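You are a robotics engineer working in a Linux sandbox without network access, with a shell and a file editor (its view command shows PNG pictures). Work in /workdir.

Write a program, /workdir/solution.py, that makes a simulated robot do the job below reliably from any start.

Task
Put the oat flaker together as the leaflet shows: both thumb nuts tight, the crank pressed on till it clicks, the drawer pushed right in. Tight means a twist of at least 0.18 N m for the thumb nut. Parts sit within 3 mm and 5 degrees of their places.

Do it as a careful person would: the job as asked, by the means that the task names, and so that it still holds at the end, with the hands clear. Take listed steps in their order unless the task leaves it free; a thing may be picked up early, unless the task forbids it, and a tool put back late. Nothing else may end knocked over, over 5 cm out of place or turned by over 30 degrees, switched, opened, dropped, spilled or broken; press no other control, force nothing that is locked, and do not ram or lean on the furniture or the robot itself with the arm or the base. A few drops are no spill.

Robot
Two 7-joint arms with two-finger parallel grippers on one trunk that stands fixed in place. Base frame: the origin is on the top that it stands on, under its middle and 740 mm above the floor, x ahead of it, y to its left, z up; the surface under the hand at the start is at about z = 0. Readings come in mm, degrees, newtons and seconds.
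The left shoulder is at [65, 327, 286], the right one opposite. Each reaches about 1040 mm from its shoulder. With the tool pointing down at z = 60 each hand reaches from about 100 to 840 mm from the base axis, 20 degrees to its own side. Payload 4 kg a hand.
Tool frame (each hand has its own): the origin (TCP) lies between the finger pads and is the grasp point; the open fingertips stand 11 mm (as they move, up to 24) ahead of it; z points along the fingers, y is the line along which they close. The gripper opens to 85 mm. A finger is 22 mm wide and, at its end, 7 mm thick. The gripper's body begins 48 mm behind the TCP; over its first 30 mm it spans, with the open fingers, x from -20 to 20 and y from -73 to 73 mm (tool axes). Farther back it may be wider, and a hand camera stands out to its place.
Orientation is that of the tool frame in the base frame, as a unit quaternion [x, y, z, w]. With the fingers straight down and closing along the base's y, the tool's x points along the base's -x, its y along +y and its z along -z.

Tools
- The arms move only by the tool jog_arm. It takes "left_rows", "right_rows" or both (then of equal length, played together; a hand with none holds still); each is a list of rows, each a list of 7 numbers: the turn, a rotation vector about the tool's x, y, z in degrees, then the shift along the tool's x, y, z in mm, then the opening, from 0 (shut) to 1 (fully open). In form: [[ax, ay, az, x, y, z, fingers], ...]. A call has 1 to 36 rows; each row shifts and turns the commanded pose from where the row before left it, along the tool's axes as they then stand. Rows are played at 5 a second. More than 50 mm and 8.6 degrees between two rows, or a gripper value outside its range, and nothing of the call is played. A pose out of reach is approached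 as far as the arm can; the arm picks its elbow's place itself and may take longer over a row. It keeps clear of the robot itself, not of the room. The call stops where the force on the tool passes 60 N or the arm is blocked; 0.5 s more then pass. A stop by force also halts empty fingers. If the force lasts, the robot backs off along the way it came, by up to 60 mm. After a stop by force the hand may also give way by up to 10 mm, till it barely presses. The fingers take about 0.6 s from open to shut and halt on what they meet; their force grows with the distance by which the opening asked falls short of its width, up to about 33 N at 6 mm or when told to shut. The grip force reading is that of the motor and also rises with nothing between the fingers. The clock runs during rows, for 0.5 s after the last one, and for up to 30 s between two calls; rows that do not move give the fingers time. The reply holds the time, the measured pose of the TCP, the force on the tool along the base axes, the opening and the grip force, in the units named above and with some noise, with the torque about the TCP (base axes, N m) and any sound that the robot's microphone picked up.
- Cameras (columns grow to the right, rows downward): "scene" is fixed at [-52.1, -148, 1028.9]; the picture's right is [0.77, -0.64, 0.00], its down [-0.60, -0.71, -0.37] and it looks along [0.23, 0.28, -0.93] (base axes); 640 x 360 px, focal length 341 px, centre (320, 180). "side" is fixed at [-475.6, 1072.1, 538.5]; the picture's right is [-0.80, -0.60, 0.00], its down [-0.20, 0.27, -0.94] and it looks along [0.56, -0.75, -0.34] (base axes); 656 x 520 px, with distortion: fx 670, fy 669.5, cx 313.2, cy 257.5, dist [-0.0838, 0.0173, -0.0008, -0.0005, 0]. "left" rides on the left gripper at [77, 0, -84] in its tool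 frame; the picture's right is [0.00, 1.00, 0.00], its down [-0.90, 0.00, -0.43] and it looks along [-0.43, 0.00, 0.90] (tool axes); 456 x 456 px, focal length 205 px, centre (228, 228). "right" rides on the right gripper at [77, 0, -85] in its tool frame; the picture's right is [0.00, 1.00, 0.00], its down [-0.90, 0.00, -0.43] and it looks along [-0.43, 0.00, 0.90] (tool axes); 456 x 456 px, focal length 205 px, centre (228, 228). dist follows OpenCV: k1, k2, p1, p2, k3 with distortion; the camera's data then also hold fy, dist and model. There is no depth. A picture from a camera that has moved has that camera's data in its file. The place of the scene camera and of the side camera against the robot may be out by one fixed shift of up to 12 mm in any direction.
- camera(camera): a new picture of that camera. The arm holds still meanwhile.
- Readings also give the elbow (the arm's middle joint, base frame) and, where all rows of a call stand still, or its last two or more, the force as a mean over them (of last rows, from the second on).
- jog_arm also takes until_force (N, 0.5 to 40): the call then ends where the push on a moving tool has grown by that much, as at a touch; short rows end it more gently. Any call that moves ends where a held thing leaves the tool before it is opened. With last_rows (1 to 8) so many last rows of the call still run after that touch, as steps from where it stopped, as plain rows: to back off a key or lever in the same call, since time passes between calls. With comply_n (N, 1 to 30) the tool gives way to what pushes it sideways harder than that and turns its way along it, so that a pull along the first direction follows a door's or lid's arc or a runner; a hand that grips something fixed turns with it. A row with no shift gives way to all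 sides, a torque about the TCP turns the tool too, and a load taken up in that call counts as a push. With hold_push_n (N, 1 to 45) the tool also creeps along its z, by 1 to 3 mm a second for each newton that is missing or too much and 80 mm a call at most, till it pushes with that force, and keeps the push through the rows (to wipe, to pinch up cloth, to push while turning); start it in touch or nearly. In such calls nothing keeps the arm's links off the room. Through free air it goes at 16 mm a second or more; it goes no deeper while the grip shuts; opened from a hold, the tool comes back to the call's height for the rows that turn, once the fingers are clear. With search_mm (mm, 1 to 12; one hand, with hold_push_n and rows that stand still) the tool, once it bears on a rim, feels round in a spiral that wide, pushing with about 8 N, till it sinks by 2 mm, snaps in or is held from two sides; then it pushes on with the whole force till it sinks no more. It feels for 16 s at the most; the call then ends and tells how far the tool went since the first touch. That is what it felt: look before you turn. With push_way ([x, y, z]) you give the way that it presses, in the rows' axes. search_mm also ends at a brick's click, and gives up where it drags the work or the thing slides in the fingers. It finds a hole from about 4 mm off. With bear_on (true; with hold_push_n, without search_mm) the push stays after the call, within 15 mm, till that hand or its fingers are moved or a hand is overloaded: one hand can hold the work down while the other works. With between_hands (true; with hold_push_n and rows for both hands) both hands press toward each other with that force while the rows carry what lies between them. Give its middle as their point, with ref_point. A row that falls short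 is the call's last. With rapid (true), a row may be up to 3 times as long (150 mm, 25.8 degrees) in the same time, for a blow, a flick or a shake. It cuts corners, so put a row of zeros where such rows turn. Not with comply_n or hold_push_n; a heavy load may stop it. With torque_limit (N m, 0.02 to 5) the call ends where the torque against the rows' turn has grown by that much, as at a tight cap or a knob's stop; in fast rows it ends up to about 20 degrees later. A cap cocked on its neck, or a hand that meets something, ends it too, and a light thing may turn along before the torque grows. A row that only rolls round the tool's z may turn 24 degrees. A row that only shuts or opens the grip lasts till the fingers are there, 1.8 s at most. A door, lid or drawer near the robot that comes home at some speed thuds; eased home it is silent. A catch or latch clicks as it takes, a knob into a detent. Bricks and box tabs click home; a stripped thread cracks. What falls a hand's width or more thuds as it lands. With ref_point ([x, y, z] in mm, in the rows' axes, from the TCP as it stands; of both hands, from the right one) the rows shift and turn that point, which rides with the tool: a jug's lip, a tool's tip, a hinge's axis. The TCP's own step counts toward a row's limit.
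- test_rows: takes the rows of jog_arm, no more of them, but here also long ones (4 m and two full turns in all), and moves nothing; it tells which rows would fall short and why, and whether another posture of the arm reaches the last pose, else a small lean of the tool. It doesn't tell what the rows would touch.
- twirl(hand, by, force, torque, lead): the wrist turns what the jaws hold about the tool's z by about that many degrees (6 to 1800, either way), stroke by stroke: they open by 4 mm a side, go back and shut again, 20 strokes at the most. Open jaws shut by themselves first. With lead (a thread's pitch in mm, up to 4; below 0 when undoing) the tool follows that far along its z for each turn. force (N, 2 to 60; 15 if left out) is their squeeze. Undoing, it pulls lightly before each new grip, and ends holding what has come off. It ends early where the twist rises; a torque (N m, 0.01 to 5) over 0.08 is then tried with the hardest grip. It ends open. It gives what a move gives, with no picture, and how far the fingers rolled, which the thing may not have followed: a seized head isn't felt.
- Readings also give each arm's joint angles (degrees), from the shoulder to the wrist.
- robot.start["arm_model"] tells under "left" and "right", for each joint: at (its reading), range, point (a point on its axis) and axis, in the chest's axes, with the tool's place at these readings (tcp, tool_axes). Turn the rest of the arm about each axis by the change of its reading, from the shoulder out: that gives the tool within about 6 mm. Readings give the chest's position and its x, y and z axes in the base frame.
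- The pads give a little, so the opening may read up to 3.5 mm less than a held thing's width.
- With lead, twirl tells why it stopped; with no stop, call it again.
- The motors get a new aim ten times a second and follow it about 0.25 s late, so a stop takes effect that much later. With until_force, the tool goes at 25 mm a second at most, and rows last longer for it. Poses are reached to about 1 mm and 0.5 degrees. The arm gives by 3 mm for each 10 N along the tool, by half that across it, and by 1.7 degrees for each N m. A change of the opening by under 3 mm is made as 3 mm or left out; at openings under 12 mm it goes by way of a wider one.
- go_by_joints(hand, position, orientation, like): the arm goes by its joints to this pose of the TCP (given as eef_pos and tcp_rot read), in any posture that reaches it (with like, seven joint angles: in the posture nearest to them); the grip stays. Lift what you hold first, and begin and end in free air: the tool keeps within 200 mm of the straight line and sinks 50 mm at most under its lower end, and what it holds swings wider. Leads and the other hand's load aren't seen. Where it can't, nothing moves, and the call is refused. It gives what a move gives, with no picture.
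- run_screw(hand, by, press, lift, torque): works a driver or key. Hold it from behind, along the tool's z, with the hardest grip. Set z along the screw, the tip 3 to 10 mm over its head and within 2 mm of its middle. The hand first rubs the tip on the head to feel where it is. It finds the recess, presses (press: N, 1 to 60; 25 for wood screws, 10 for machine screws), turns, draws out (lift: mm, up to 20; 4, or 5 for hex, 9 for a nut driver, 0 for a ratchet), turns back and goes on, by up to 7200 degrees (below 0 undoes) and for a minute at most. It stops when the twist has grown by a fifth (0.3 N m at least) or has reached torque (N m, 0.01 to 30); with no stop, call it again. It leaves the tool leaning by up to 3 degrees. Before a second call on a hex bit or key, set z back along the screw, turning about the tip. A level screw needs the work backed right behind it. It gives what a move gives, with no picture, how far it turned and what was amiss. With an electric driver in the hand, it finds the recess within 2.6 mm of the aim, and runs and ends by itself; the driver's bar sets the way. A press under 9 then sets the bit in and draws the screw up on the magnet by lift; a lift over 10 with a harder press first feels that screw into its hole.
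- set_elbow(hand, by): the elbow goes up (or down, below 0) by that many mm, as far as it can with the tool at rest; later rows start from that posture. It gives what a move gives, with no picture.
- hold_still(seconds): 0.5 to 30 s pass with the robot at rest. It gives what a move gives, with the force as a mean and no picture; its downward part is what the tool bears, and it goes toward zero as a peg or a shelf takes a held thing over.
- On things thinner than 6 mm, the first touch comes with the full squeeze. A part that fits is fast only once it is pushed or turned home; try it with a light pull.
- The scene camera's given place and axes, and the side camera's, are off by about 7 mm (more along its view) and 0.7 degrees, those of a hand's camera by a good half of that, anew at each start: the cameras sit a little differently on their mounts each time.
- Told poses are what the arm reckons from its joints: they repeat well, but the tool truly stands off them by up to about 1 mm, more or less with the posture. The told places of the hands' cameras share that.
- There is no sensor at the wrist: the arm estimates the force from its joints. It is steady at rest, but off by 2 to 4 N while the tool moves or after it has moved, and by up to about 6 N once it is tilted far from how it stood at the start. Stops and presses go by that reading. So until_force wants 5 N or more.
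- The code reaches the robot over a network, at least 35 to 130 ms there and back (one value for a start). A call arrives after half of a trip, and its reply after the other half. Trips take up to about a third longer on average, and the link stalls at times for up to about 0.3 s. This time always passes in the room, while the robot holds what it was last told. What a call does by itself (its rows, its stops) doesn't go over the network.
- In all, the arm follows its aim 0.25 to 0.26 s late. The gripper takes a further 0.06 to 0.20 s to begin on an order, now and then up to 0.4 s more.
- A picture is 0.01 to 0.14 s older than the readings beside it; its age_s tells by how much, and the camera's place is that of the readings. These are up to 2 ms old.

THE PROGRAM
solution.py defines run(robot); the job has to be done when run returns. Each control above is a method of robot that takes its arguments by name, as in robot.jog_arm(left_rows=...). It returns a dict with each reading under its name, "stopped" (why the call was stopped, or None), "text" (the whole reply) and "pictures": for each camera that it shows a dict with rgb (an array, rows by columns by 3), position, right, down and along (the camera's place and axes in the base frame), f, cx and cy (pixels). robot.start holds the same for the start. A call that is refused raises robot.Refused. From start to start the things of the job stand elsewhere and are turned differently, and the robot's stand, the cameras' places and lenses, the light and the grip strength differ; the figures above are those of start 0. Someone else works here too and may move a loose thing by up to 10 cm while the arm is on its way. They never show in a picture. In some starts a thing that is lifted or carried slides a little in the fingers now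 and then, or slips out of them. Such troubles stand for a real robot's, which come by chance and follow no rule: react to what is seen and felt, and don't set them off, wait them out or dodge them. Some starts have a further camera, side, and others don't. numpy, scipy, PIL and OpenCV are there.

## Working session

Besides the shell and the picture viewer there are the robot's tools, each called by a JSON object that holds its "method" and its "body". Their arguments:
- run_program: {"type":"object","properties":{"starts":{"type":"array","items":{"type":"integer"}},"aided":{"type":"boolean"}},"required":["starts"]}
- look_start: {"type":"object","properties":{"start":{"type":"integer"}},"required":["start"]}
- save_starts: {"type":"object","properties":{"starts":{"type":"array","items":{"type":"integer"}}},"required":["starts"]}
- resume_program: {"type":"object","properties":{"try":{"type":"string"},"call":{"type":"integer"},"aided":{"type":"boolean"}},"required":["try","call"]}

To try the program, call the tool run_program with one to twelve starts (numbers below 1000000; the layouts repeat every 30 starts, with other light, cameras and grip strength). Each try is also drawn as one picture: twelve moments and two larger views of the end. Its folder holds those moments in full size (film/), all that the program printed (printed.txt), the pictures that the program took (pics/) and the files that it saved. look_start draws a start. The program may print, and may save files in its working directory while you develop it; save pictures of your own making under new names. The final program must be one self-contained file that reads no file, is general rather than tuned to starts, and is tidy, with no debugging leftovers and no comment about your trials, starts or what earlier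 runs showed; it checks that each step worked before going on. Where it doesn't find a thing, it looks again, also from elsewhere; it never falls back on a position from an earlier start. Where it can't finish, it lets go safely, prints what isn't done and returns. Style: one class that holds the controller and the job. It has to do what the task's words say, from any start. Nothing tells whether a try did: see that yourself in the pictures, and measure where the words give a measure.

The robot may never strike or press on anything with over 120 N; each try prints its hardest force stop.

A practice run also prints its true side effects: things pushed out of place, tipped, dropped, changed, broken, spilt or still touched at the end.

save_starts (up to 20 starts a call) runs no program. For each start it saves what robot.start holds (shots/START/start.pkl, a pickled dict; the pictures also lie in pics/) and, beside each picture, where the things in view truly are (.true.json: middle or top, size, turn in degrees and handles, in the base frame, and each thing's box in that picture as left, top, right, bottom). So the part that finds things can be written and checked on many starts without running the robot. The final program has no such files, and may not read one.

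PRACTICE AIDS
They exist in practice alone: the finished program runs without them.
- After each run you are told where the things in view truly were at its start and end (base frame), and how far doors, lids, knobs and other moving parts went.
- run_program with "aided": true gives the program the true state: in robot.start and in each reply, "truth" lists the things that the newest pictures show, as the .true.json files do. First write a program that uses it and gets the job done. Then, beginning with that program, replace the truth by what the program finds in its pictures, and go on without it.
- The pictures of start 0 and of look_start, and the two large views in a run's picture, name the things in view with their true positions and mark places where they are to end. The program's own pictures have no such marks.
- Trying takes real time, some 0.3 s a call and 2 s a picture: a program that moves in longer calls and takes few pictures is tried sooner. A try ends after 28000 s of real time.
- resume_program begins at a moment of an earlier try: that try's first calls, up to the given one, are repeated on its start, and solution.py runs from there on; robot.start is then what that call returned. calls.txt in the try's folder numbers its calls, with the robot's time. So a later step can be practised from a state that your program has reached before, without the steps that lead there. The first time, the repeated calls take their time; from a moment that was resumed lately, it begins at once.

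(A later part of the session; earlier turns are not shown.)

```bash
cd /workdir && cat src/i_work.py
```

```text
    # ------------------------------------------------------------ picking and placing

    def pick(self, name, option):
        """Takes hold of a thing, after a close look at it, and lifts it clear."""
        hand, grasp = option.hand, option.grasp
        arm, thing = self.use(hand), self.things[name]
        self.failed_poses.append((hand, grasp.tool))
        rise = 35 + np.ptp(corners(thing.kind, thing.pose)[:, 2]) / 2
        if self.hand_room([shifted(grasp.tool, rise * Z)], FULL_OPENING) > 5:
            self.open_wide(hand)
        else:
            self.set_fingers(hand, grasp.opening)
        self.travel(hand, shifted(grasp.tool, (rise + 40) * Z))
        views = [self.snap(hand)]
        self.feel_to(hand, shifted(grasp.tool, rise * Z))
        views.append(self.snap(hand))
        planned = thing.pose
        self.see_lying(name, views)
        if thing.kind in ("nut", "hopper"):
            thing.pose = thing.pose @ spin(Z, rotvec((inv(thing.pose) @ planned)[:3, :3])[2])
        tool = thing.pose @ grasp.relative
        arm.opening = grasp.opening
        self.follow(hand, between(arm.aim, shifted(tool, rise * Z), 5, 3) + [shifted(tool, rise * Z)] * 2)
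        self.feel_to(hand, tool)
        self.set_fingers(hand, 0)
        print("picked", name, hand, "lean", grasp.lean, "width", self.width(hand), self.joints(hand))  # DEV
        if not max(grasp.width - 4.5, 1.5) < self.width(hand) < grasp.width + 2.5:
            self.set_fingers(hand, grasp.opening)
            raise Trouble(f"the fingers missed the {name}")
        self.failed_poses.pop()
        self.colours[thing.kind] = tint(thing.kind, thing.pose, views)
        arm.held = Rec(name=name, grip=inv(self.tool(hand)) @ thing.pose, width=self.width(hand), lay=thing.pose)
        arm.held.grip[1, 3] = inv(grasp.relative)[1, 3]
        points = place(thing.pose, SHAPES[thing.kind].points)
        lift = next((h for h in range(16, 64, 6) if self.room(points + h * Z, (name,)) > 4), 64)
        self.glide(hand, shifted(arm.aim, (FRAME_LIFT if name == "frame" else lift) * Z), 6)

    def go_near(self, hand, T, offset):
        """Travels to a place some way off a working pose, which is noted as failed if that does not work."""
        self.failed_poses.append((hand, T))
        self.travel(hand, shifted(T, offset))
        self.failed_poses.pop()

    def feel_to(self, hand, goal, step=5.0):
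        """Moves slowly along a way that ought to be free."""
        stopped = self.glide(hand, goal, step, until_force=10)
        if stopped and apart(self.tool(hand), goal)[0] > 3:
            raise Trouble(f"the {hand} hand met something")

    def release(self, hand, spare=7):
        arm = self.arms[hand]
        width, arm.held = arm.held.width, None
        self.set_fingers(hand, width + spare)
        self.glide(hand, shifted(arm.aim, 45 * Z), 10)

    def set_down(self, hand, goal):
        """Lays the held part on the table."""
        arm = self.arms[hand]
        self.travel(hand, shifted(goal @ inv(arm.held.grip), 25 * Z))
        self.see_held(hand, self.snap(hand))
        tool = goal @ inv(arm.held.grip)
        self.feel_to(hand, shifted(tool, 12 * Z))
        self.glide(hand, shifted(tool, -2 * Z), 2, until_force=6)
        self.release(hand, 12)

    def put_away(self, hand):
        """Lays the held part down on a bare place, the same way up as it lay before."""
        held = self.arms[hand].held
        lie, options = Rec(pose=pose(R=held.lay[:3, :3])), [(20.0, held.lay)]
        for spot, yaw in itertools.product(self.free_spots(held.name), range(0, 360, 30)):
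            goal = resting(KINDS[held.name], lie, spot, yaw)
            tool = goal @ inv(held.grip)
            plan = self.posture(hand, tool)
            if plan and self.hand_room([tool], held.width + 12, (held.name,)) > -2:
                options.append((plan.cost + abs(plan.joints - self.joints(hand)).max() / 40, goal))
        self.set_down(hand, min(options, key=lambda option: option[0])[1])

    def make_room(self):
        """Eases the empty frame aside if it stands too close to the robot for its drawer to go in."""
        option = self.drawer_effort(self.things["frame"].pose) > 4.5 and self.plan_frame_shift()
        if not option:
            return
        hand, arm = option.hand, self.arms[option.hand]
        try:
            self.pick("frame", option)
            tool = option.goal @ inv(arm.held.grip)
            self.glide(hand, shifted(tool, FRAME_LIFT * Z), 3)
            self.glide(hand, raised(arm.aim, tool[2, 3]), 2)
            self.release(hand, 16)
        except Trouble as trouble:
            print(f"Setback with the frame: {trouble}")
        self.find_frame_again(hand)
        self.calibrate(hand)

    def line_up(self, hand, seat, variant):
        """Holds the part just off its seat and corrects its place by sight; returns the seated tool pose."""
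        arm = self.arms[hand]

        def hover(distance, rise=0):
            seated = self.in_frame(variant) @ inv(arm.held.grip)
            return shifted(seated, rise * Z - (seat.depth + distance) * self.way(seat))

        rise = 15 * seat.way[1]
        if apart(arm.aim, hover(15))[0] > 12 or apart(arm.aim, hover(15))[1] > 8:
            self.travel(hand, hover(15, rise))
        for look in range(5):
            view = self.snap(hand)
            slid = self.see_held(hand, view)
            if not self.see_frame([view]):
                self.find_frame_again(hand)
                self.travel(hand, hover(15, rise))
                continue
            self.check_earlier_parts([view])
            self.feel_to(hand, hover(6))
            if look and not slid:
                break
        return hover(-seat.depth)

    def left_to_go(self, hand, tool, way):
        return (tool - self.tool(hand))[:3, 3] @ way

    def insert(self, hand, seat, variant):
        """Brings the held part into its seat, looking again after each miss."""
        arm = self.arms[hand]
        for aside in (0, 0, 1.2, -1.2):
            tool = self.line_up(hand, seat, variant)
            way = self.way(seat)
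            tool = shifted(tool, aside * unit(np.cross(way, tool[:3, 1] if seat.way[2] or seat.way[0] else Z)))
            beyond = -seat.short if seat.kind in ("long roller", "drawer") else 3
            enough = seat.short + min(3.5, 0.5 * (seat.depth - seat.short))
            self.glide(hand, shifted(tool, -self.left_to_go(hand, tool, way) * way), 3)
            self.glide(hand, shifted(tool, beyond * way), 2.5, until_force=7)
            print("  insert left", round(self.left_to_go(hand, tool, way), 1), "off", gap(tool, self.tool(hand))[:3], self.force(hand), bool(self.reading["stopped"]))  # DEV
            if self.left_to_go(hand, tool, way) > enough and seat.feel:
                self.follow(hand, [arm.aim] * 3, hold_push_n=7, search_mm=seat.feel,
                            push_way=(way @ arm.aim[:3, :3]).tolist())
                print("  search:", self.reading["stopped"], gap(tool, self.tool(hand)), self.force(hand))  # DEV
            if self.left_to_go(hand, tool, way) < enough:
                return
            self.glide(hand, shifted(arm.aim, (self.left_to_go(hand, tool, way) - seat.depth - 8) * way), 4)
        raise Trouble(f"the {seat.name} does not go in")

    def uncover(self, seat):
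        """Takes off the later parts that lie over an empty seat."""
        for later in SEATS[:SEATS.index(seat):-1]:
            if later.name in self.fitted and later.way[2] and later.kind != seat.kind:
                option = self.plan_detour(later)
                if option is None:
                    raise Trouble(f"the {later.name} is in the way")
                self.pick(later.name, option)
                self.fitted.remove(later.name)
                self.home.discard(later.name)
                self.set_down(option.hand, option.goal)

    def bring(self, seat):
        """Takes a part to its seat, setting it down to grip it anew where that is needed."""
        thing = self.things[seat.name]
        for _ in range(5):
            option = self.plan_fitting(seat)
            detour = self.plan_detour(seat) if option is None or option.cost > 6 else None
            print("== plan", seat.name, [o and (o.hand, round(float(o.cost), 1), o.grasp.lean) for o in (option, detour)], self.reading["clock"])  # DEV
            if detour and (option is None or detour.cost + 2 < option.cost):
                self.pick(seat.name, detour)
                self.set_down(detour.hand, detour.goal)
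                thing.pose = shifted(thing.pose, -corners(thing.kind, thing.pose)[:, 2].min() * Z)
            elif option:
                variant = inv(self.things["frame"].pose) @ option.goal
                self.pick(seat.name, option)
                self.clicked &= seat.kind != "crank"
                self.insert(option.hand, seat, variant)
                if seat.kind == "crank":
                    self.press_crank(seat)
                self.release(option.hand)
                return self.fitted.append(seat.name)
            else:
                break
        raise Trouble(f"there is no way to take hold of the {seat.name}")

    # ------------------------------------------------------------ driving parts home

    def drive(self, seat):
        """The step that gets a part home once it has entered its seat, if it needs one."""
        return {"nut": self.screw_down, "crank": self.push_crank, "drawer": self.push_drawer}.get(seat.kind)

    def screw_down(self, seat, short):
        """Turns a nut that sits on its stud until it is tight, and tries it once more."""
        def grip(yaw, above):
            stud = self.in_frame(seat.pose)[:3, 3]
            return pose(stud + (above + 4.5 + fingertip(27)) * Z, turn(Z, yaw) @ POINTING_DOWN)

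        def effort(hand, yaw):
            plan = self.posture(hand, grip(yaw, 0))
            if plan is None:
                return np.inf
            return plan.cost + (hand != self.hand) + abs(plan.joints[6]) / 200 + self.misgivings(hand, grip(yaw, 0))

        cost, hand, yaw = min((effort(hand, yaw), hand, yaw) for hand in HANDS for yaw in range(0, 360, 30))
        if cost == np.inf:
            raise Trouble(f"the {seat.name} is out of reach")
        arm = self.use(hand)
        self.go_near(hand, grip(yaw, 0), 45 * Z)
        self.open_wide(hand)
        self.see_frame([self.snap(hand)])
        rolled, tight = 0.0, False
        for _ in range(12):
            arm.opening = 40
            self.feel_to(hand, grip(heading(-arm.aim[:3, 0]), max(short - PITCH * rolled / 360, 0)))
            stopped = self.call("twirl", hand=hand, by=720, lead=PITCH, torque=NUT_TORQUE)
            arm.aim, arm.opening = self.tool(hand), self.width(hand)
            rolled += self.reading["fingers rolled"]
            print("  twirl", stopped, rolled, self.joints(hand))  # DEV
            if stopped and "torque asked for" not in stopped:
                raise Trouble(stopped)
            if stopped and tight and self.reading["fingers rolled"] < 20:
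                self.secured = set(self.fitted)
                return self.feel_to(hand, shifted(arm.aim, 40 * Z))
            tight = bool(stopped)
        raise Trouble(f"the {seat.name} does not get tight")

    def plan_push(self, hand, point, way, run=0.0):
        """The cost and the pose in which the edge of the shut fingertips ends a level push at a point."""
        aside, back, pushed = np.cross(Z, way), -(run + 15) * way, ("drawer",) if run else ()
        options = [(np.inf, None)]
        for lean, swing, facing in itertools.product((15, 25, 35, 45, 55, 65), (0, -20, 20, -40, 40), (1, -1)):
            R = turn(way, swing) @ turn(aside, -lean) @ np.c_[facing * way, -facing * aside, -Z]
            T = pose(point - R @ (11 * facing, 0, fingertip(0)), R)
            plans = [self.posture(hand, shifted(T, by)) for by in (8 * way, back, back + 90 * Z)]
            if all(plans) and self.hand_room([shifted(T, by) for by in (-9 * way, -25 * way, back)], 0, pushed) > 5:
                cost = max(plan.cost for plan in plans[:2]) + ((lean - 45) / 25) ** 2 + (swing / 25) ** 2
                options.append((cost + self.misgivings(hand, T), T))
        return min(options, key=lambda option: option[0])

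    def plan_drawer_push(self, short):
        """The cost, the hand and the last pose for pushing the drawer home by its knob."""
        knob = place(self.in_frame(SEATS[-1].pose), (0, -67.2, 27.5))
        options = {hand: self.plan_push(hand, knob, self.way(SEATS[-1]), max(short, 1)) for hand in HANDS}
        hand = min(HANDS, key=lambda hand: options[hand][0] + 0.5 * (hand != self.hand))
        return options[hand][0], hand, options[hand][1]

    def ready_to_push(self, hand, T, back):
        """Brings the shut fingers to a place some way back from where the push ends."""
        if T is None:
            raise Trouble(f"the {hand} hand has no room to push")
        self.set_fingers(hand, 0)
        self.go_near(hand, T, back)

    def move_both(self, goals):
        """Commands poses that the hands are to strain toward rather than reach."""
        stopped = self.call("jog_arm", **{hand + "_rows": self.rows(hand, [goal] * 3) for hand, goal in goals.items()})
        for hand, goal in goals.items():
            self.arms[hand].aim = self.tool(hand) if stopped else goal
        return stopped

    def press_crank(self, seat):
        """Presses the crank on till it clicks, while the left hand pushes back as the frame begins to slide."""
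        way = self.way(seat)
        ways = {"right": way}
        backing = self.plan_push("left", place(self.things["frame"].pose, (-57, -SLOT_Y, AXLE_HEIGHT)), -way)[1]
        if backing is not None and not self.clicked:
            self.ready_to_push("left", backing, 12 * way)
            self.feel_to("left", shifted(backing, 2 * way), 3)
            self.glide("left", shifted(backing, -2 * way), 1, until_force=5)
            ways["left"] = -way
        idle = {hand: Rec(force=self.force(hand), tool=self.tool(hand)) for hand in ways}
        for _ in range(22):
            if self.clicked or (idle["right"].force - self.force("right")) @ way > 44:
                break
            steps = {hand: 2 * (hand == "right" or self.left_to_go(hand, idle[hand].tool, -way) > 0.3) for hand in ways}
            if self.move_both({hand: shifted(self.arms[hand].aim, steps[hand] * ways[hand]) for hand in ways}):
                break
            print("  press", np.array([[(idle[h].force - self.force(h)) @ ways[h], -self.left_to_go(h, idle[h].tool, ways[h])] for h in ways]).ravel(), self.force("right"), self.width("right"), self.reading["right_grasp_force"], gap(idle["right"].tool, self.tool("right")))  # DEV
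            if self.left_to_go("right", idle["right"].tool, way) < -12:
                break
        for _ in range(2):
            self.move_both({hand: self.tool(hand) for hand in ways})
        print("  relaxed", self.force("right"), self.force("left"))  # DEV
        if "left" in ways:
            self.glide("left", shifted(self.arms["left"].aim, 15 * way), 5)
        if not self.clicked:
            self.glide("right", shifted(self.arms["right"].aim, -(seat.depth + 15) * way), 4)
            raise Trouble("the crank did not click")

    def push_crank(self, seat, short):
        """Presses the hanging crank home with the shut fingertips, if it has not clicked or still stands out."""
        if self.clicked and short < 0.7 * TOLERANCE:
            return
        arm, way = self.use("right"), self.way(seat)
        touch = self.plan_push("right", place(self.things[seat.name].pose, HUB_LENGTH * X), way)[1]
        self.ready_to_push("right", touch, -12 * way)
        self.glide("right", shifted(touch, (short + 3) * way), 2, until_force=7)
        self.press_crank(seat)
        self.glide("right", shifted(arm.aim, -15 * way), 5)

    def push_drawer(self, seat, short):
        """Pushes the drawer in by its knob until it meets the back wall."""
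        _, hand, home = self.plan_drawer_push(short)
        arm, way = self.use(hand), self.way(seat)
        self.ready_to_push(hand, home, -(short + 12) * way)
        self.glide(hand, shifted(home, -5 * way), 4, until_force=12)
        print("  drawer", self.reading["stopped"], self.left_to_go(hand, home, way), self.force(hand))  # DEV
        self.glide(hand, shifted(home, 3 * way), 1, until_force=6)
        print("  drawer", self.reading["stopped"], self.left_to_go(hand, home, way), self.force(hand))  # DEV
        self.glide(hand, shifted(arm.aim, -15 * way), 5)

    # ------------------------------------------------------------ the job

    def clear_hands(self):
        """Lays down whatever is held and lifts the empty hands off the work."""
        self.call("hold_still", seconds=1.5)
        for hand, arm in self.arms.items():
            self.check_grip(hand)
            if arm.held:
                self.put_away(hand)
            if not arm.parked and arm.aim[2, 3] < 240:
                self.glide(hand, shifted(arm.aim, 60 * Z), 10, until_force=15)

    def fit_part(self, seat):
        """One go at getting a part home."""
        if self.setbacks:
            self.clear_hands()
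        if seat.name not in self.fitted and (self.setbacks or seat.name not in self.things):
            self.seek(seat)
        if seat.name not in self.fitted:
            self.uncover(seat)
            self.bring(seat)
        drive = self.drive(seat)
        if drive:
            drive(seat, self.inspect(seat, seat.short))
        if self.inspect(seat) > TOLERANCE:
            if not drive:
                self.fitted.remove(seat.name)
            raise Trouble(f"the {seat.name} is not fully home")

    def to_do(self):
        return [seat for seat in SEATS if seat.name not in self.home]

    def assemble(self):
        """Gets the parts home in their order, going at each one again after a setback or if it comes off."""
        goes = dict.fromkeys(KINDS, 0)
        while self.to_do():
            seat = self.to_do()[0]
            self.setbacks = goes[seat.name]
            if self.setbacks == MOST_GOES:
                raise Trouble(f"the {seat.name} could not be fitted")
            goes[seat.name] += 1
            try:
                self.fit_part(seat)
                self.home.add(seat.name)
                self.failed_poses = []
            except Trouble as trouble:
                print(f"Setback with the {seat.name}: {trouble}")

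    def prepare(self):
        for round_number in range(3):
            try:
                self.get_bearings(round_number)
                return self.make_room()
            except Trouble as trouble:
                print(f"Looking again: {trouble}")
        raise Trouble("the frame could not be found")

    def withdraw(self):
        """Leaves both hands empty and clear of the work, as far as that can be done."""
        parking = [lambda: self.park(self.hand), lambda: self.park(self.other(self.hand))]
        for step in [self.clear_hands] * 2 + parking:
            try:
                step()
            except Trouble as trouble:
                print(f"While withdrawing: {trouble}")

    def run(self):
        try:
            self.prepare()
            self.assemble()
            self.home.remove("hopper")  # it sits loose, so it gets a last close look
            self.assemble()
            print("The oat flaker is assembled.")
        except Exception as trouble:
            print(f"Stopped: {trouble}. Not done: {', '.join(seat.name for seat in self.to_do())}.")
        self.withdraw()
```

```bash
cd /workdir && cat src/f_job.py
```

```text
# ---------------------------------------------------------------- the controller and the job

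class Trouble(Exception):
    """A step did not work out."""


POINTING_DOWN = np.diag([-1.0, 1.0, -1.0])
CAMERA_PLACE, CAMERA_LEAN = (77, 0, -84), 25.5
# Where the left camera looks over the table from (x, y, z, azimuth, lean); the right one mirrors it.
SURVEY = [(220, 270, 480, 0, 60), (220, 400, 400, 20, 25), (480, 100, 400, 90, 25), (400, 300, 400, 150, 25),
          (220, 130, 400, 190, 25), (340, 440, 400, 270, 25)]
REACH_LOW, REACH_HIGH = (-60, -600), (740, 660)
BOARDS = ("one board", "other board")
KINDS = {seat.name: seat.kind for seat in SEATS} | dict.fromkeys(BOARDS, "board")
SEARCH_ORDER = (*BOARDS, "drawer", "hopper", "cover", "long roller", "short roller", "crank",
                "left block", "right block", "left nut", "right nut")
# The heights of what a thing may lie on: the table, a board or its rests, and the frame's own ledges.
FLOORS = {"board": (0,), "cover": (0, 8, 18), "short roller": (0, 9), "long roller": (0, 9)}
FRAME_FLOORS = (BASE_TOP, 82, 106, 118, 122, 134, 140)
PITCH, NUT_TORQUE = 1.25, 0.3
FRAME_LIFT = 12
TOLERANCE = 2.5
MOST_GOES = 15
# Ways to open round a part: (opening to spare, least room beside the fingers, cost).
SQUEEZES = ((22, 1.5, 0), (15, 1.5, 0), (9, 1.5, 0), (9, 0.3, 4), (6, 0.3, 5), (9, -1, 8), (6, -1, 9))
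JOINT_ROOM = np.array([168, 120, 168, 143, 168, 112, 168])


class FlakerAssembly:
    def __init__(self, robot):
        self.robot = robot
        self.reading = robot.start
        self.things = {}
        self.arms = {hand: self.make_arm(hand) for hand in HANDS}
        self.skins = {}
        self.fitted = []  # the parts that have entered their seats,
        self.home = set()  # those seen to be fully home,
        self.secured = set()  # and those that a tight nut holds
        self.usual_scores = {}
        self.colours = {}
        self.failed_poses = []
        self.setbacks = 0
        self.clicked = False
        self.hand = "left"

    def make_arm(self, hand):
        model = self.robot.start["arm_model"][hand]
        sign = np.sign(model["axis"][0][2])
        chest = np.array(self.robot.start["chest position"])
        return Rec(hand=hand, side=1 if hand == "left" else -1, shoulder=chest + model["point"][0] * (X + Y),
                   signs=np.array([sign, 1, -sign, 1, -sign, 1, -sign]), aim=self.tool(hand),
                   opening=FULL_OPENING, mount=np.eye(4), held=None, parked=False)

    # ------------------------------------------------------------ readings and plain moves

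    def tool(self, hand):
        return pose(self.reading[hand + "_eef_pos"], Rotation.from_quat(self.reading[hand + "_tcp_rot"]).as_matrix())

    def joints(self, hand):
        return np.array(self.reading[hand + "_joint angles"])

    def width(self, hand):
        return self.reading[hand + "_grip_width"]

    def force(self, hand):
        return np.array(self.reading[hand + "_force"])

    def other(self, hand):
        return HANDS[hand == "left"]

    def ask(self, control, **arguments):
        try:
            return getattr(self.robot, control)(**arguments)
        except self.robot.Refused as refusal:
            raise Trouble(str(refusal)) from refusal

    def call(self, control, **arguments):
        """Runs a control that gives readings, and listens for a click; returns why it was stopped, if it was."""
        self.reading = self.ask(control, **arguments)
        heard = [line for line in self.reading["text"].splitlines() if line.startswith("heard")]
        self.clicked |= any("snap" in line or "click" in line for line in heard)
        if heard: print("  sound", heard, self.reading.get("heard"))  # DEV
        return self.reading["stopped"]

    def rows(self, hand, path):
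        """The rows that lead the commanded pose along a path."""
        arm = self.arms[hand]
        steps = [inv(a) @ b for a, b in zip([arm.aim] + path, path)]
        fingers = float(np.clip(arm.opening / FULL_OPENING, 0, 1))
        return [[*rotvec(s[:3, :3]).tolist(), *s[:3, 3].tolist(), fingers] for s in steps]

    def follow(self, hand, path, **options):
        """Plays a path of poses; returns why it was stopped, if it was."""
        arm = self.arms[hand]
        arm.parked = False
        for first in range(0, len(path), 36):
            piece = path[first:first + 36]
            stopped = self.call("jog_arm", **{hand + "_rows": self.rows(hand, piece)}, **options)
            here = self.tool(hand)
            if stopped and "on the row's line" in stopped:
                passed = [T for a, b in zip([arm.aim] + piece, piece) for T in between(a, b, 0.25, 0.25)]
                arm.aim = min(passed, key=lambda T: sum(apart(T, here)))
            else:
                arm.aim = piece[-1]
            shift, twist = apart(arm.aim, here)
            if shift > 2.5 or twist > 1.5 or "hold_push_n" in options:
                arm.aim = here
            elif not options:
                arm.aim = nudged(arm.aim, 0.15 * gap(arm.aim, here))
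            self.check_grip(hand)
            if stopped and "left the tool" in stopped:
                return self.follow(hand, path[first + int(np.argmin([sum(apart(T, here)) for T in piece])):], **options)
            if stopped:
                return stopped
        return None

    def check_grip(self, hand):
        """Keeps track of a held part, and tells if it is gone."""
        arm = self.arms[hand]
        if arm.held:
            name = arm.held.name
            self.things[name].pose = self.tool(hand) @ arm.held.grip
            if "left the tool" in (self.reading["stopped"] or "") or self.width(hand) < 0.5 * arm.held.width:
                arm.held = None
                raise Trouble(f"the {name} slipped out of the fingers")

    def glide(self, hand, goal, step=30.0, **options):
        """Moves in a straight line."""
        return self.follow(hand, between(self.arms[hand].aim, goal, step, min(8.0, step)), **options)

    def set_fingers(self, hand, opening):
        self.arms[hand].opening = min(opening, FULL_OPENING)
        self.follow(hand, [self.arms[hand].aim] * 3)

    def reaches(self, hand, path):
        rows = self.rows(hand, path[::-1][::len(path) // 36 + 1][::-1])
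        answer = self.ask("test_rows", **{hand + "_rows": rows})["text"]
        if "fall short" in answer: print("  reach", hand, path[-1][:3, 3], path[-1][:3, 2], len(rows), answer)  # DEV
        return "fall short" not in answer

    # ------------------------------------------------------------ room to move

    def posture(self, hand, T):
        """The easiest joint angles for a tool pose and their cost, or None."""
        arm = self.arms[hand]
        joints, elbows, wrist = postures(arm, T)
        if not len(joints) or (abs(wrist[1]) > 620 and wrist[2] < 260):
            return None
        cost = (np.maximum(abs(joints) - (JOINT_ROOM - (40, 30, 40, 12, 40, 20, 40)), 0)
                / (25, 20, 25, 8, 25, 15, 25)) ** 2
        cost = cost.sum(1) + (np.tile(SWIVELS, 4) / 0.6) ** 2 + (joints[:, 2] / 110) ** 2 + (joints[:, 4] / 110) ** 2
        cost += (np.maximum(55 - joints[:, 3], 0) / 12) ** 2 + (max(40 - wrist[0], 0) / 80) ** 2
        cost[(abs(joints) > JOINT_ROOM).any(1)] = np.inf
        t = np.linspace(0, 1, 6)[:, None, None]
        hand_points = np.vstack([np.linspace(wrist, T[:3, 3] - 50 * T[:3, 2], 6), place(T, (50, 0, -95))])
        links = np.concatenate([elbows + t * (wrist - elbows), np.repeat(hand_points[:, None], len(elbows), 1)])
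        idle = self.arms[self.other(hand)].shoulder
        posts = TRUNK + [(idle, idle + UPPER_ARM * Z, 82)]
        posts += [(a.shoulder * (X + Y), a.shoulder, 55) for a in self.arms.values()]
        spare = np.min([line_distance(links, a, b).min(0) - width for a, b, width in posts], 0) - 57
        cost += np.where(spare > 0, (np.maximum(25 - spare, 0) / 12) ** 2, np.inf)
        best = np.argmin(cost)
        return Rec(joints=joints[best], cost=cost[best]) if np.isfinite(cost[best]) else None

    def hand_points(self, opening):
        key = int(round(opening))
        if key not in self.skins:
            solids = gripper_solids(key)
            wrist = np.vstack([circle(-z * Z, Z, 48, 12)[0] for z in range(200, 360, 20)])
            self.skins[key] = np.vstack([skin(solids[:6], 7), skin(solids[6:], 16), wrist])
        return self.skins[key]

    def room(self, points, ignore=(), extra=()):
        """The least distance of some points from the table and the known things."""
        points = points.reshape(-1, 3)
        least = points[:, 2].min()
        for thing in [t for name, t in self.things.items() if name not in ignore] + list(extra):
            form = SHAPES[thing.kind]
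            local = place(inv(thing.pose), points)
            near = ((local > form.corners.min(0) - 25) & (local < form.corners.max(0) + 25)).all(1)
            if near.any():
                least = min(least, clearance(form.body, local[near]).min())
        for arm in self.arms.values():
            least = min(least, line_distance(points, arm.shoulder * (X + Y), arm.shoulder).min() - 60)
        return min(least, 25.0)

    def hand_room(self, poses, opening, ignore=(), extra=()):
        points = self.hand_points(opening)
        return self.room(np.array([place(T, points) for T in poses]), ignore, extra)

    def rise_over_loose_things(self, points, ignore):
        """How far some points must rise to pass over the loose things, even ones that were shifted unseen."""
        rise = 40 - points[:, 2].min()
        for name in {seat.name for seat in SEATS} & set(self.things) - set(self.fitted) - set(ignore):
            part = corners(KINDS[name], self.things[name].pose)
            near = np.linalg.norm((points - part.mean(0))[:, :2], axis=1) < 130
            if near.any():
                rise = max(rise, part[:, 2].max() + 10 - points[near, 2].min())
        return rise

    def route(self, hand, start, goal, swing=0.0):
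        """A path to the goal that keeps as low over the things as is safe, or None."""
        arm = self.arms[hand]
        points, ignore = self.hand_points(self.width(hand)), ()
        if arm.held:
            ignore = (arm.held.name,)
            points = np.vstack([points, place(arm.held.grip, SHAPES[self.things[arm.held.name].kind].points[::3])])
        ends = [(T, self.room(place(T, points), ignore)) for T in (start, goal)]
        line, heights = sweep(start, goal, swing), []
        for T in line:
            need = min(16, *(room - 1.5 + 0.3 * level_distance(T[:, 3], end[:, 3]) for end, room in ends))
            lowest = min(start[2, 3], goal[2, 3]) if arm.held else T[2, 3]
            if len(line) > 3:
                lowest = max(lowest, T[2, 3] + self.rise_over_loose_things(place(T, points), ignore))
            clear, again = itertools.tee(h for h in np.arange(lowest, max(lowest + 60, 420), 12)
                                         if self.room(place(raised(T, h), points), ignore) >= need)
            handy = (h for h in clear if self.posture(hand, raised(T, h)))
            heights.append(next(itertools.chain(handy, again if arm.held else ()), None))
            if heights[-1] is None:
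                return None
        if any(h > T[2, 3] + 1 for h, T in zip(heights, line)) or arm.held:
            heights = np.r_[heights[0], heights, heights[-1]]
            heights = np.max([heights[:-2], heights[1:-1], heights[2:]], 0)
            heights[0], heights[-1] = max(heights[0], start[2, 3]), max(heights[-1], goal[2, 3])
            heights = np.minimum(np.maximum.accumulate(heights), np.maximum.accumulate(heights[::-1])[::-1])
        stops = [start] + [raised(T, h) for T, h in zip(line, heights)] + [goal]
        legs = [(a, b) for a, b in zip(stops, stops[1:]) if sum(apart(a, b)) > 0.01]
        return [T for a, b in legs for T in between(a, b, 32, 8.3)] or [goal]

    def travel(self, hand, goal):
        """Brings the hand to a pose in free air."""
        arm = self.arms[hand]
        plan = self.posture(hand, goal)
        if plan is None:
            raise Trouble("a pose is out of reach")
        change = (plan.joints - self.joints(hand)) * arm.signs
        if arm.held or abs(change[[0, 2, 4]]).max() < 110:
            path = self.route(hand, arm.aim, goal, change[::2] @ (1, 1, -1, -1))
            if path and self.reaches(hand, path):
                self.arrive(hand, path)
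                if arm.held or abs(plan.joints - self.joints(hand)).max() < 75:
                    return
        if arm.held: print("  gbj held", hand, self.joints(hand), plan.joints)  # DEV
        self.go_by_joints(hand, goal)

    def arrive(self, hand, path):
        stopped = self.follow(hand, path)
        if stopped:
            raise Trouble(stopped)
        shift, twist = apart(self.tool(hand), path[-1])
        if shift > 6 or twist > 3:
            raise Trouble(f"the {hand} hand fell short of a pose")

    def go_by_joints(self, hand, goal):
        """Rises, changes the arm's posture high over the table, and comes down to the goal."""
        arm = self.arms[hand]
        if arm.aim[2, 3] < 330:
            self.glide(hand, shifted(arm.aim, (340 - arm.aim[2, 3]) * Z))
        reason = "there is no way to a pose"
        into_the_open = unit(np.subtract((400, 150 * arm.side, goal[2, 3]), goal[:3, 3]))
        upright = turn(unit(np.cross(goal[:3, 2], -Z)), angle_between(goal[:3, 2], -Z)) @ goal[:3, :3]
        for R, back, height in itertools.product((goal[:3, :3], upright), (0, 100, 200), (380, 330)):
            above = pose(raised(goal, max(height, goal[2, 3]))[:3, 3] + back * into_the_open, R)
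            plan = self.posture(hand, above)
            path = plan and self.route(hand, above, goal)
            if not path:
                continue
            try:
                stopped = self.call("go_by_joints", hand=hand, position=above[:3, 3].tolist(),
                                    orientation=Rotation.from_matrix(R).as_quat().tolist(), like=plan.joints.tolist())
            except Trouble as refusal:
                reason = str(refusal)
                print("  refused", reason)  # DEV
                continue
            arm.parked = False
            arm.aim = self.tool(hand) if stopped else above
            self.check_grip(hand)
            if stopped:
                raise Trouble(stopped)
            if not self.reaches(hand, path):
                raise Trouble("the way down is out of reach")
            return self.arrive(hand, path)
        raise Trouble(reason)

    def park(self, hand):
        arm = self.arms[hand]
        if not arm.parked:
            self.travel(hand, pose((280, 580 * arm.side, 400), turn(Z, 110 * arm.side) @ POINTING_DOWN))
            arm.parked = True

    def use(self, hand):
        """Makes a hand the working one and gets the other out of its way."""
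        self.hand = hand
        self.park(self.other(hand))
        return self.arms[hand]

    def open_wide(self, hand):
        if self.arms[hand].opening < FULL_OPENING and not self.arms[hand].held:
            self.set_fingers(hand, FULL_OPENING)
```

```bash
cd /workdir && cat src/g_look.py
```

```text
    # ------------------------------------------------------------ looking

    def snap(self, hand, mask_load=False):
        """A picture from a hand's camera, with the gripper (and, if asked, what it holds) masked out."""
        held = self.arms[hand].held
        view = make_view(self.ask("camera", camera=hand)["pictures"][hand], self.arms[hand].mount)
        view.hand, view.tool = hand, self.tool(hand)
        load = [corners(KINDS[held.name], held.grip)] if held and mask_load else []
        for solid in gripper_solids(self.width(hand))[:7] + load:
            hull = cv2.convexHull(project(view, place(view.tool, solid))[0].round().astype(np.int32))
            mask = cv2.fillConvexPoly(np.zeros(view.free.shape, np.uint8), hull, 1)
            view.free &= cv2.dilate(mask, np.ones((5, 5), np.uint8)) == 0
        return view

    def look_from(self, hand, eye, azimuth, lean):
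        """A picture from a place, looking toward an azimuth and so far from straight down; None if out of reach."""
        R = turn(Z, azimuth) @ turn(Y, CAMERA_LEAN - lean) @ POINTING_DOWN
        T = pose(np.subtract(eye, R @ CAMERA_PLACE), R)
        if not self.posture(hand, T) or self.hand_room([T], FULL_OPENING) < 20:
            return None
        self.use(hand)
        try:
            self.travel(hand, T)
        except Trouble:
            print("  LOOK FAILED", __import__("sys").exc_info()[1])  # DEV
            return None
        self.open_wide(hand)
        return self.snap(hand)

    def look_at(self, hand, target, distance, azimuth, lean):
        """A picture of a point from about so far off, or None."""
        for stretch in (1, 1.25, 1.55):
            eye = target + stretch * distance * turn(Z, azimuth) @ turn(Y, -lean) @ Z
            view = self.look_from(hand, eye, azimuth, lean + 8)
            if view:
                return view
        return None

    def survey(self, round_number=0):
        """Pictures of the whole table from high over everything; each round looks from other places."""
        views = []
        for hand, (x, y, z, azimuth, lean) in itertools.product(HANDS[::-1], SURVEY):
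            side = self.arms[hand].side
            eye = (x + 45 * round_number, side * (y - 40 * round_number), z)
            views.append(self.look_from(hand, eye, side * (azimuth + 15 * round_number), lean))
        return [view for view in views if view]

    def look_around(self, point, distance=260):
        """Pictures of a place from several sides, taken by the nearer hand if it can."""
        views = []
        for hand in HANDS[::1 if point[1] > 0 else -1]:
            side = self.arms[hand].side
            facing = (side * heading(-self.arms[hand].aim[:3, 0]) + 30) % 360 - 30
            for azimuth in (15, 100, 185, 275)[::1 if facing < 145 else -1]:
                view = self.look_at(hand, point, distance, side * azimuth, 22)
                views += [view] if view else []
            if len(views) >= 3:
                break
        return views

    # ------------------------------------------------------------ knowing where things are

    def others(self, *names):
        return [thing for name, thing in self.things.items() if name not in names]

    def distance_from(self, name, point):
        return level_distance(self.things[name].pose[:, 3], point)

    def neighbours(self, name):
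        return screens(self.others(name), self.things[name].pose)

    def doubts(self, thing):
        """How often a hand has gone in vain for the part that is due, at this thing's place."""
        centre = middle(thing.kind, thing.pose)
        return sum(np.linalg.norm(T[:3, 3] - centre) < radius(thing.kind) + 15 for _, T in self.failed_poses)

    def find_large_things(self, views):
        self.things = {}
        fine, coarse = (make_chart(views, REACH_LOW, REACH_HIGH, cell) for cell in (4, 8))
        for name, kind, chart in [(board, "board", fine) for board in BOARDS] + [("frame", "rough frame", fine),
                                                                                 ("leaflet", "leaflet", coarse)]:
            found = search(kind, chart, [0], self.others())
            if found and found[0].score > 0.3:
                self.things[name] = Rec(kind=KINDS.get(name, name), pose=found[0].pose, score=found[0].score)

    def calibrate(self, hand):
        """Finds how the hand's camera truly sits by looking at the frame from all round; returns the pictures."""
        arm, frame = self.arms[hand], self.things["frame"]
        top = place(frame.pose, (0, 0, 110))
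        views = [self.look_at(hand, top, 195, arm.side * azimuth, lean)
                 for azimuth, lean in ((270, 30), (200, 8), (140, 36), (110, 20), (80, 5), (20, 22))]
        views = [view for view in views if view]
        if len(views) < 3:
            raise Trouble("the frame is out of reach")
        T, mount, score = fit_mount(SHAPES["frame"], frame.pose, views)
        print(hand, "camera", gap(np.eye(4), mount), "frame", T[:3, 3], round(score, 2), len(views))  # DEV
        if score < 0.42:
            raise Trouble("the frame is not where it seemed to be")
        frame.pose, arm.mount = T, mount
        return views

    def get_bearings(self, round_number):
        """Finds the frame, the mounts of the hand cameras, and then everything else."""
        views = self.survey(round_number)
        self.find_large_things(views)
        if "frame" not in self.things:
            raise Trouble("the frame is nowhere to be seen")
        boards = sorted((self.things[name].pose[:3, 3] for name in BOARDS if name in self.things), key=lambda p: -p[1])
        for hand, board in itertools.zip_longest(HANDS, boards):
            views += self.calibrate(hand)
            if board is not None:
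                views += self.look_around(board + 20 * Z)
        for view in views:
            view.pose = view.told @ self.arms[view.hand].mount
        self.take_stock(views)

    def take_stock(self, views, centre=None, wanted=None, bar=0.75):
        """Finds the boards and loose parts afresh: those round a centre, or else all of them.

        A thing counts as found if it is seen at least so well (bar) as it was at first.  One that is
        not keeps its last known place, unless it is the wanted one; that may also lie on the frame.
        """
        def affected(name):
            return centre is None or name not in self.things or self.distance_from(name, centre) < 170

        low, high = (REACH_LOW, REACH_HIGH) if centre is None else (centre[:2] - 290, centre[:2] + 290)
        fine, coarse = (make_chart(views, low, high, cell) for cell in (2.5, 4))
        names = [name for name in SEARCH_ORDER if name not in self.fitted and affected(name)]
        before = {name: self.things.pop(name) for name in names if name in self.things}
        for name in names:
            kind, is_wanted = KINDS[name], bool(wanted) and name == wanted.name
            known = [t for t in self.others() if t.kind != "board" or kind == "board" or t.score > 0.55]
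            colour = self.colours.get(kind)
            floors, guesses = FLOORS.get(kind, (0, BOARD_TOP)), [t.pose for t in before.values() if t.kind == kind]
            if is_wanted and centre is not None and self.distance_from("frame", centre) < 150:
                floors += FRAME_FLOORS
            found = search(kind, coarse if kind == "board" else fine, floors, known, guesses, colour)
            found = sorted(found, key=lambda seen: 0.05 * is_wanted * min(self.doubts(seen), 2) - seen.score)[:1]
            print("  stock", name, found and round(found[0].score, 2), found and self.error(kind, found[0].pose))  # DEV
            vividness = 0 if colour is None else np.linalg.norm(colour[:2])
            least = bar * self.usual_scores.get(kind, 0.55) / (1 + 0.4 * vividness)
            found = [seen for seen in found if seen.score > least]
            found += [t for n, t in before.items() if t.kind == kind and not (wanted and n == wanted.name)
                      and not any(overlap(t, other) for other in known)]
            if found:
                self.things[name] = found[0]
                self.usual_scores.setdefault(kind, min(found[0].score, 0.7))
        for name in set(BOARDS) & set(self.things):
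            if any(overlap(self.things[name], thing) for thing in self.others(*BOARDS, "leaflet")):
                print("  BOARD DROPPED")  # DEV
                del self.things[name]

    def seek(self, seat):
        """Looks for a part where it was last, on its seat, and then all over the table."""
        name, views = seat.name, []
        if name in self.things:
            centre = self.things[name].pose[:3, 3] * (1, 1, 0) + 20 * Z
            over_frame = self.distance_from("frame", centre) < 110
            views = self.look_around(centre + 70 * over_frame * Z)
            short = self.see_on_seat(seat, views) if over_frame and self.see_frame(views) else None
            if short is not None:
                if short <= TOLERANCE or self.drive(seat):
                    self.fitted.append(name)
                return
            self.take_stock(views, centre, seat)
        if name not in self.things or self.doubts(self.things[name]) > 1 and self.things[name].score < 0.5:
            self.take_stock(views + self.survey(self.setbacks % 3), wanted=seat, bar=0.55)
            centre = self.things.get(name, self.things["frame"]).pose[:3, 3]
            self.take_stock(self.look_around(centre + 30 * Z), centre, seat, max(0.75 - 0.02 * self.setbacks, 0.57))
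        if name not in self.things:
            raise Trouble(f"the {name} is nowhere to be seen")

    def move_frame(self, T):
        shift = T @ inv(self.things["frame"].pose)
        for name in ["frame"] + self.fitted:
            self.things[name].pose = shift @ self.things[name].pose

    def see_frame(self, views):
        """Corrects the place of the frame and the fitted parts; False if the pictures show that it is not there."""
        setting = SHAPES["frame"], self.things["frame"].pose, views, (1.2, 1.2, 0.7, 0.15, 0.15, 0.6)
        seen = fit(*setting, others=self.neighbours("frame"))
        if seen.count < 80:
            return True
        if seen.score < 0.6:
            seen = max(seen, refine(*setting, self.neighbours("frame"), 4.5), key=lambda f: f.score)
        print("  frame", gap(self.things["frame"].pose, seen.pose), round(seen.score, 2), seen.count, self.error("frame", seen.pose))  # DEV
        if seen.score > 0.42:
            self.move_frame(seen.pose)
        return seen.score > 0.42

    def find_frame_again(self, hand):
        """Looks for a frame that has been moved, without turning the hand."""
        last, high, views = self.things["frame"].pose, raised(self.arms[hand].aim, 300), []
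        for x, y in ((0, 0), (60, 0), (-30, 60), (-30, -60)):
            if self.posture(hand, shifted(high, (x, y, 0))):
                self.travel(hand, shifted(high, (x, y, 0)))
                views.append(self.snap(hand, mask_load=True))
        chart = make_chart(views, last[:2, 3] - 180, last[:2, 3] + 180, 4)
        for seen in search("rough frame", chart, [0], [], [last])[:4]:
            self.move_frame(seen.pose)
            if self.see_frame(views):
                return
            self.move_frame(last)
        raise Trouble("the frame is nowhere to be seen")

    def see_held(self, hand, view):
        """Finds how the part sits in the fingers; tells whether it has slid."""
        held = self.arms[hand].held
        thing = self.things[held.name]
        pivot = 2 if thing.kind == "crank" else 20
        seen = fit_in_hand(SHAPES[thing.kind], view.tool @ held.grip, view, self.neighbours(held.name), pivot)
        grip = inv(view.tool) @ seen.pose
        print("  held", gap(held.grip, grip), round(seen.score, 2), seen.count, self.error(thing.kind, seen.pose))  # DEV
        if seen.score < 0.3:
            self.follow(hand, [self.arms[hand].aim] * 4)
            return True
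        shift, twist = apart(held.grip, grip)
        held.grip, thing.pose = grip, seen.pose
        return shift > 1.2 or twist > 2

    def see_lying(self, name, views):
        """Corrects the place of a loose part from close by."""
        thing = self.things[name]
        seen = examine(thing.kind, thing.pose, views, self.neighbours(name), 6)
        print("  lying", name, gap(thing.pose, seen.pose), round(seen.score, 2), "of", round(thing.score, 2), self.error(thing.kind, seen.pose))  # DEV
        if seen.score < max(0.94 - 0.12 * self.doubts(thing), 0.5) * min(thing.score, 0.75):
            raise Trouble(f"the {name} is not where it was")
        thing.pose = seen.pose

    def see_on_seat(self, seat, views):
        """How far a part that has entered its seat is from being home; None if it is not seen there."""
        form, way = SHAPES[seat.kind], self.way(seat)
        others = screens(self.others(seat.name), self.in_frame(seat.pose))
        swings = range(-165, 181, 15) if seat.kind == "crank" else [0]
        moves = grid(np.arange(-2, seat.depth - 2), [-5, 0, 5] if seat.kind == "crank" else [0])
        steps = np.c_[-moves[:, :1] * way, moves[:, 1:] * way]
        starts = []
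        for home in (self.in_frame(seat.pose @ spin(X, swing)) for swing in swings):
            scores = match(form, home, views, steps, others)
            starts += [(scores.max(), nudged(home, step)) for step in peaks(steps, scores, 3, 3)]
        starts = [T for _, T in sorted(starts, key=lambda start: -start[0])[:6]]
        starts += [shifted(self.in_frame(seat.pose), -short * way) for short in {0, seat.short}]
        play = 0.07 if seat.kind == "nut" else 1.5
        fits = [fit(form, T, views, (play, play, 1, 0.7, 0.7, 1.5), others=others) for T in starts]
        seen = max(fits, key=lambda f: f.score)
        offset = (self.in_frame(seat.pose) - seen.pose)[:3, 3]
        print("  seat", seat.name, offset @ self.things["frame"].pose[:3, :3], round(seen.score, 2), seen.count, self.error(seat.kind, seen.pose))  # DEV
        if seen.score < 0.4 or np.linalg.norm(np.cross(offset, way)) > (6 if seat.kind == "drawer" else 3.5):
            return None
        self.things[seat.name] = Rec(kind=seat.kind, pose=seen.pose, score=seen.score)
        return float(offset @ way)

    def check_earlier_parts(self, views):
        """Puts any part back on the list that was home but does not show there now."""
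        for name in sorted(self.home - self.secured):
            thing = self.things[name]
            seen = fit(SHAPES[thing.kind], thing.pose, views, (1, 1, 1, 0.7, 0.7, 1.5), others=self.neighbours(name))
            if seen.count >= 55 and seen.score < 0.36:
                self.home.remove(name)
                raise Trouble(f"the {name} seems to have left its seat")

    def inspect(self, seat, expected=0.0):
        """How far a part is from being home; looks from all round unless one look shows what is expected."""
        short = None
        if seat.way[2]:
            self.open_wide(self.hand)
            views = [self.snap(self.hand)]
            short = self.see_on_seat(seat, views) if self.see_frame(views) else None
        if short is None or abs(short - expected) > TOLERANCE:
            target = middle(seat.kind, self.in_frame(seat.pose)) - (expected + 40 * seat.way[1]) * self.way(seat)
            views = self.look_around(target, 200)
            if not self.see_frame(views):
                self.find_frame_again(self.hand)
                raise Trouble("the frame has been moved")
            short = self.see_on_seat(seat, views)
        if short is None:
            self.fitted.remove(seat.name)
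            raise Trouble(f"the {seat.name} is not on its seat")
        self.check_earlier_parts(views)
        return short
```

```bash
cd /workdir && ls runs/044_start237 runs/044_start239 && cat runs/044_start237/printed.txt && cat runs/044_start239/printed.txt && cat off.py t4.py
```

```text
runs/044_start237:
calls.txt
film
film.png
pics
printed.txt
solution.py

runs/044_start239:
calls.txt
film
film.png
pics
printed.txt
solution.py
Setback with the long roller: the right hand met something
Setback with the long roller: stopped in row 22 (right hand): the force on the tool passed its limit at 61 N (the readings are from after the stop); the commanded pose is now the measured one
Setback with the long roller: the right hand fell short of a pose
Setback with the long roller: the right hand fell short of a pose
Setback with the crank: there is no way to take hold of the crank
Setback with the crank: there is no way to take hold of the crank
Setback with the crank: there is no way to take hold of the crank
Setback with the crank: there is no way to take hold of the crank
Setback with the crank: there is no way to take hold of the crank
Setback with the crank: there is no way to take hold of the crank
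Setback with the crank: there is no way to take hold of the crank
Setback with the crank: there is no way to take hold of the crank
Setback with the crank: there is no way to take hold of the crank
Setback with the crank: there is no way to take hold of the crank
Setback with the crank: there is no way to take hold of the crank
Setback with the crank: there is no way to take hold of the crank
Setback with the crank: there is no way to take hold of the crank
Setback with the crank: there is no way to take hold of the crank
Setback with the crank: there is no way to take hold of the crank
Stopped: the crank could not be fitted. Not done: crank, drawer.
Setback with the crank: the crank is not where it was
Setback with the drawer: the drawer slipped out of the fingers
Setback with the drawer: the drawer is nowhere to be seen
Setback with the drawer: the drawer is nowhere to be seen
Setback with the drawer: the drawer is nowhere to be seen
Setback with the drawer: the drawer is nowhere to be seen
Setback with the drawer: the drawer is nowhere to be seen
Setback with the drawer: the drawer is nowhere to be seen
Setback with the drawer: the drawer is nowhere to be seen
Setback with the drawer: the drawer is nowhere to be seen
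Setback with the drawer: the drawer is nowhere to be seen
Setback with the drawer: the drawer is nowhere to be seen
Setback with the drawer: the drawer is nowhere to be seen
Setback with the drawer: the drawer is nowhere to be seen
Setback with the drawer: the drawer is nowhere to be seen
Setback with the drawer: the drawer is nowhere to be seen
Stopped: the drawer could not be fitted. Not done: drawer.
# offline job object on a saved layout
from bundle import *
import json
exec(compile(''.join(open(f).read() for f in sorted(glob.glob('/workdir/src/[f-i]_*.py'))),'f_job','exec'));exec(open('/workdir/tail_common.py').read())
def truth_of(s):
    out=[]
    for f in sorted(glob.glob(f'/workdir/shots/{s}/pics/*.true.json')):
        d=json.load(open(f));d=d if isinstance(d,list) else d['things']
        for t in d:
            if 'centre' in t and not any(t['name']==o['name'] and t['centre']==o['centre'] for o in out): out.append(t)
    return out
def job(s,n=0):
    class R: start=load(f'/workdir/shots/{s}/start.pkl')
    j=FlakerAssembly(R);j.things=from_truth(truth_of(s))
    for q in SEATS[:n]: put(j,q)
    return j
def put(j,q): j.things[q.name]=Rec(kind=q.kind,pose=j.in_frame(q.pose));j.fitted.append(q.name)
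from off import *
import builtins
for s in map(int,sys.argv[1:]):
    j=job(s);out=[];t0=time.time()
    if j.drawer_effort(j.things['frame'].pose)>4.5:
        o=j.plan_frame_shift();out.append('SHIFT %s'%(o and gap(j.things['frame'].pose,o.goal)[[0,1,5]]))
        if o: j.things['frame'].pose=o.goal
    for q in SEATS:
        if q.name not in j.things: out.append('?');put(j,q);continue
        txt=''
        for k in range(4):
            o=j.plan_fitting(q);d=j.plan_detour(q) if o is None or o.cost>6 else None
            if d and (o is None or d.cost+2<o.cost): txt+=f'[{d.hand[0]}{d.cost:.1f}/{d.grasp.lean}@{d.goal[0,3]:.0f},{d.goal[1,3]:.0f}]';j.things[q.name].pose=d.goal
            else: break
        if txt or o is None or o.cost>4.5: out.append(q.name+':'+txt+('NONE' if o is None else f'{o.hand[0]}{o.cost:.1f}/{o.grasp.lean}'))
        put(j,q)
    F=j.things['frame'].pose
    for h,p,w,run in(('left',(-57,-18.5,100),X,0),('left',(0,-69.7,41.5),Y,52),('right',(0,-69.7,41.5),Y,52)):
        c,T=j.plan_push(h,place(F,p),F[:3,:3]@w,run);out.append('NO' if T is None else f'{c:.1f}')
    print(s,' '.join(out),f'{time.time()-t0:.0f}s',flush=True)
```

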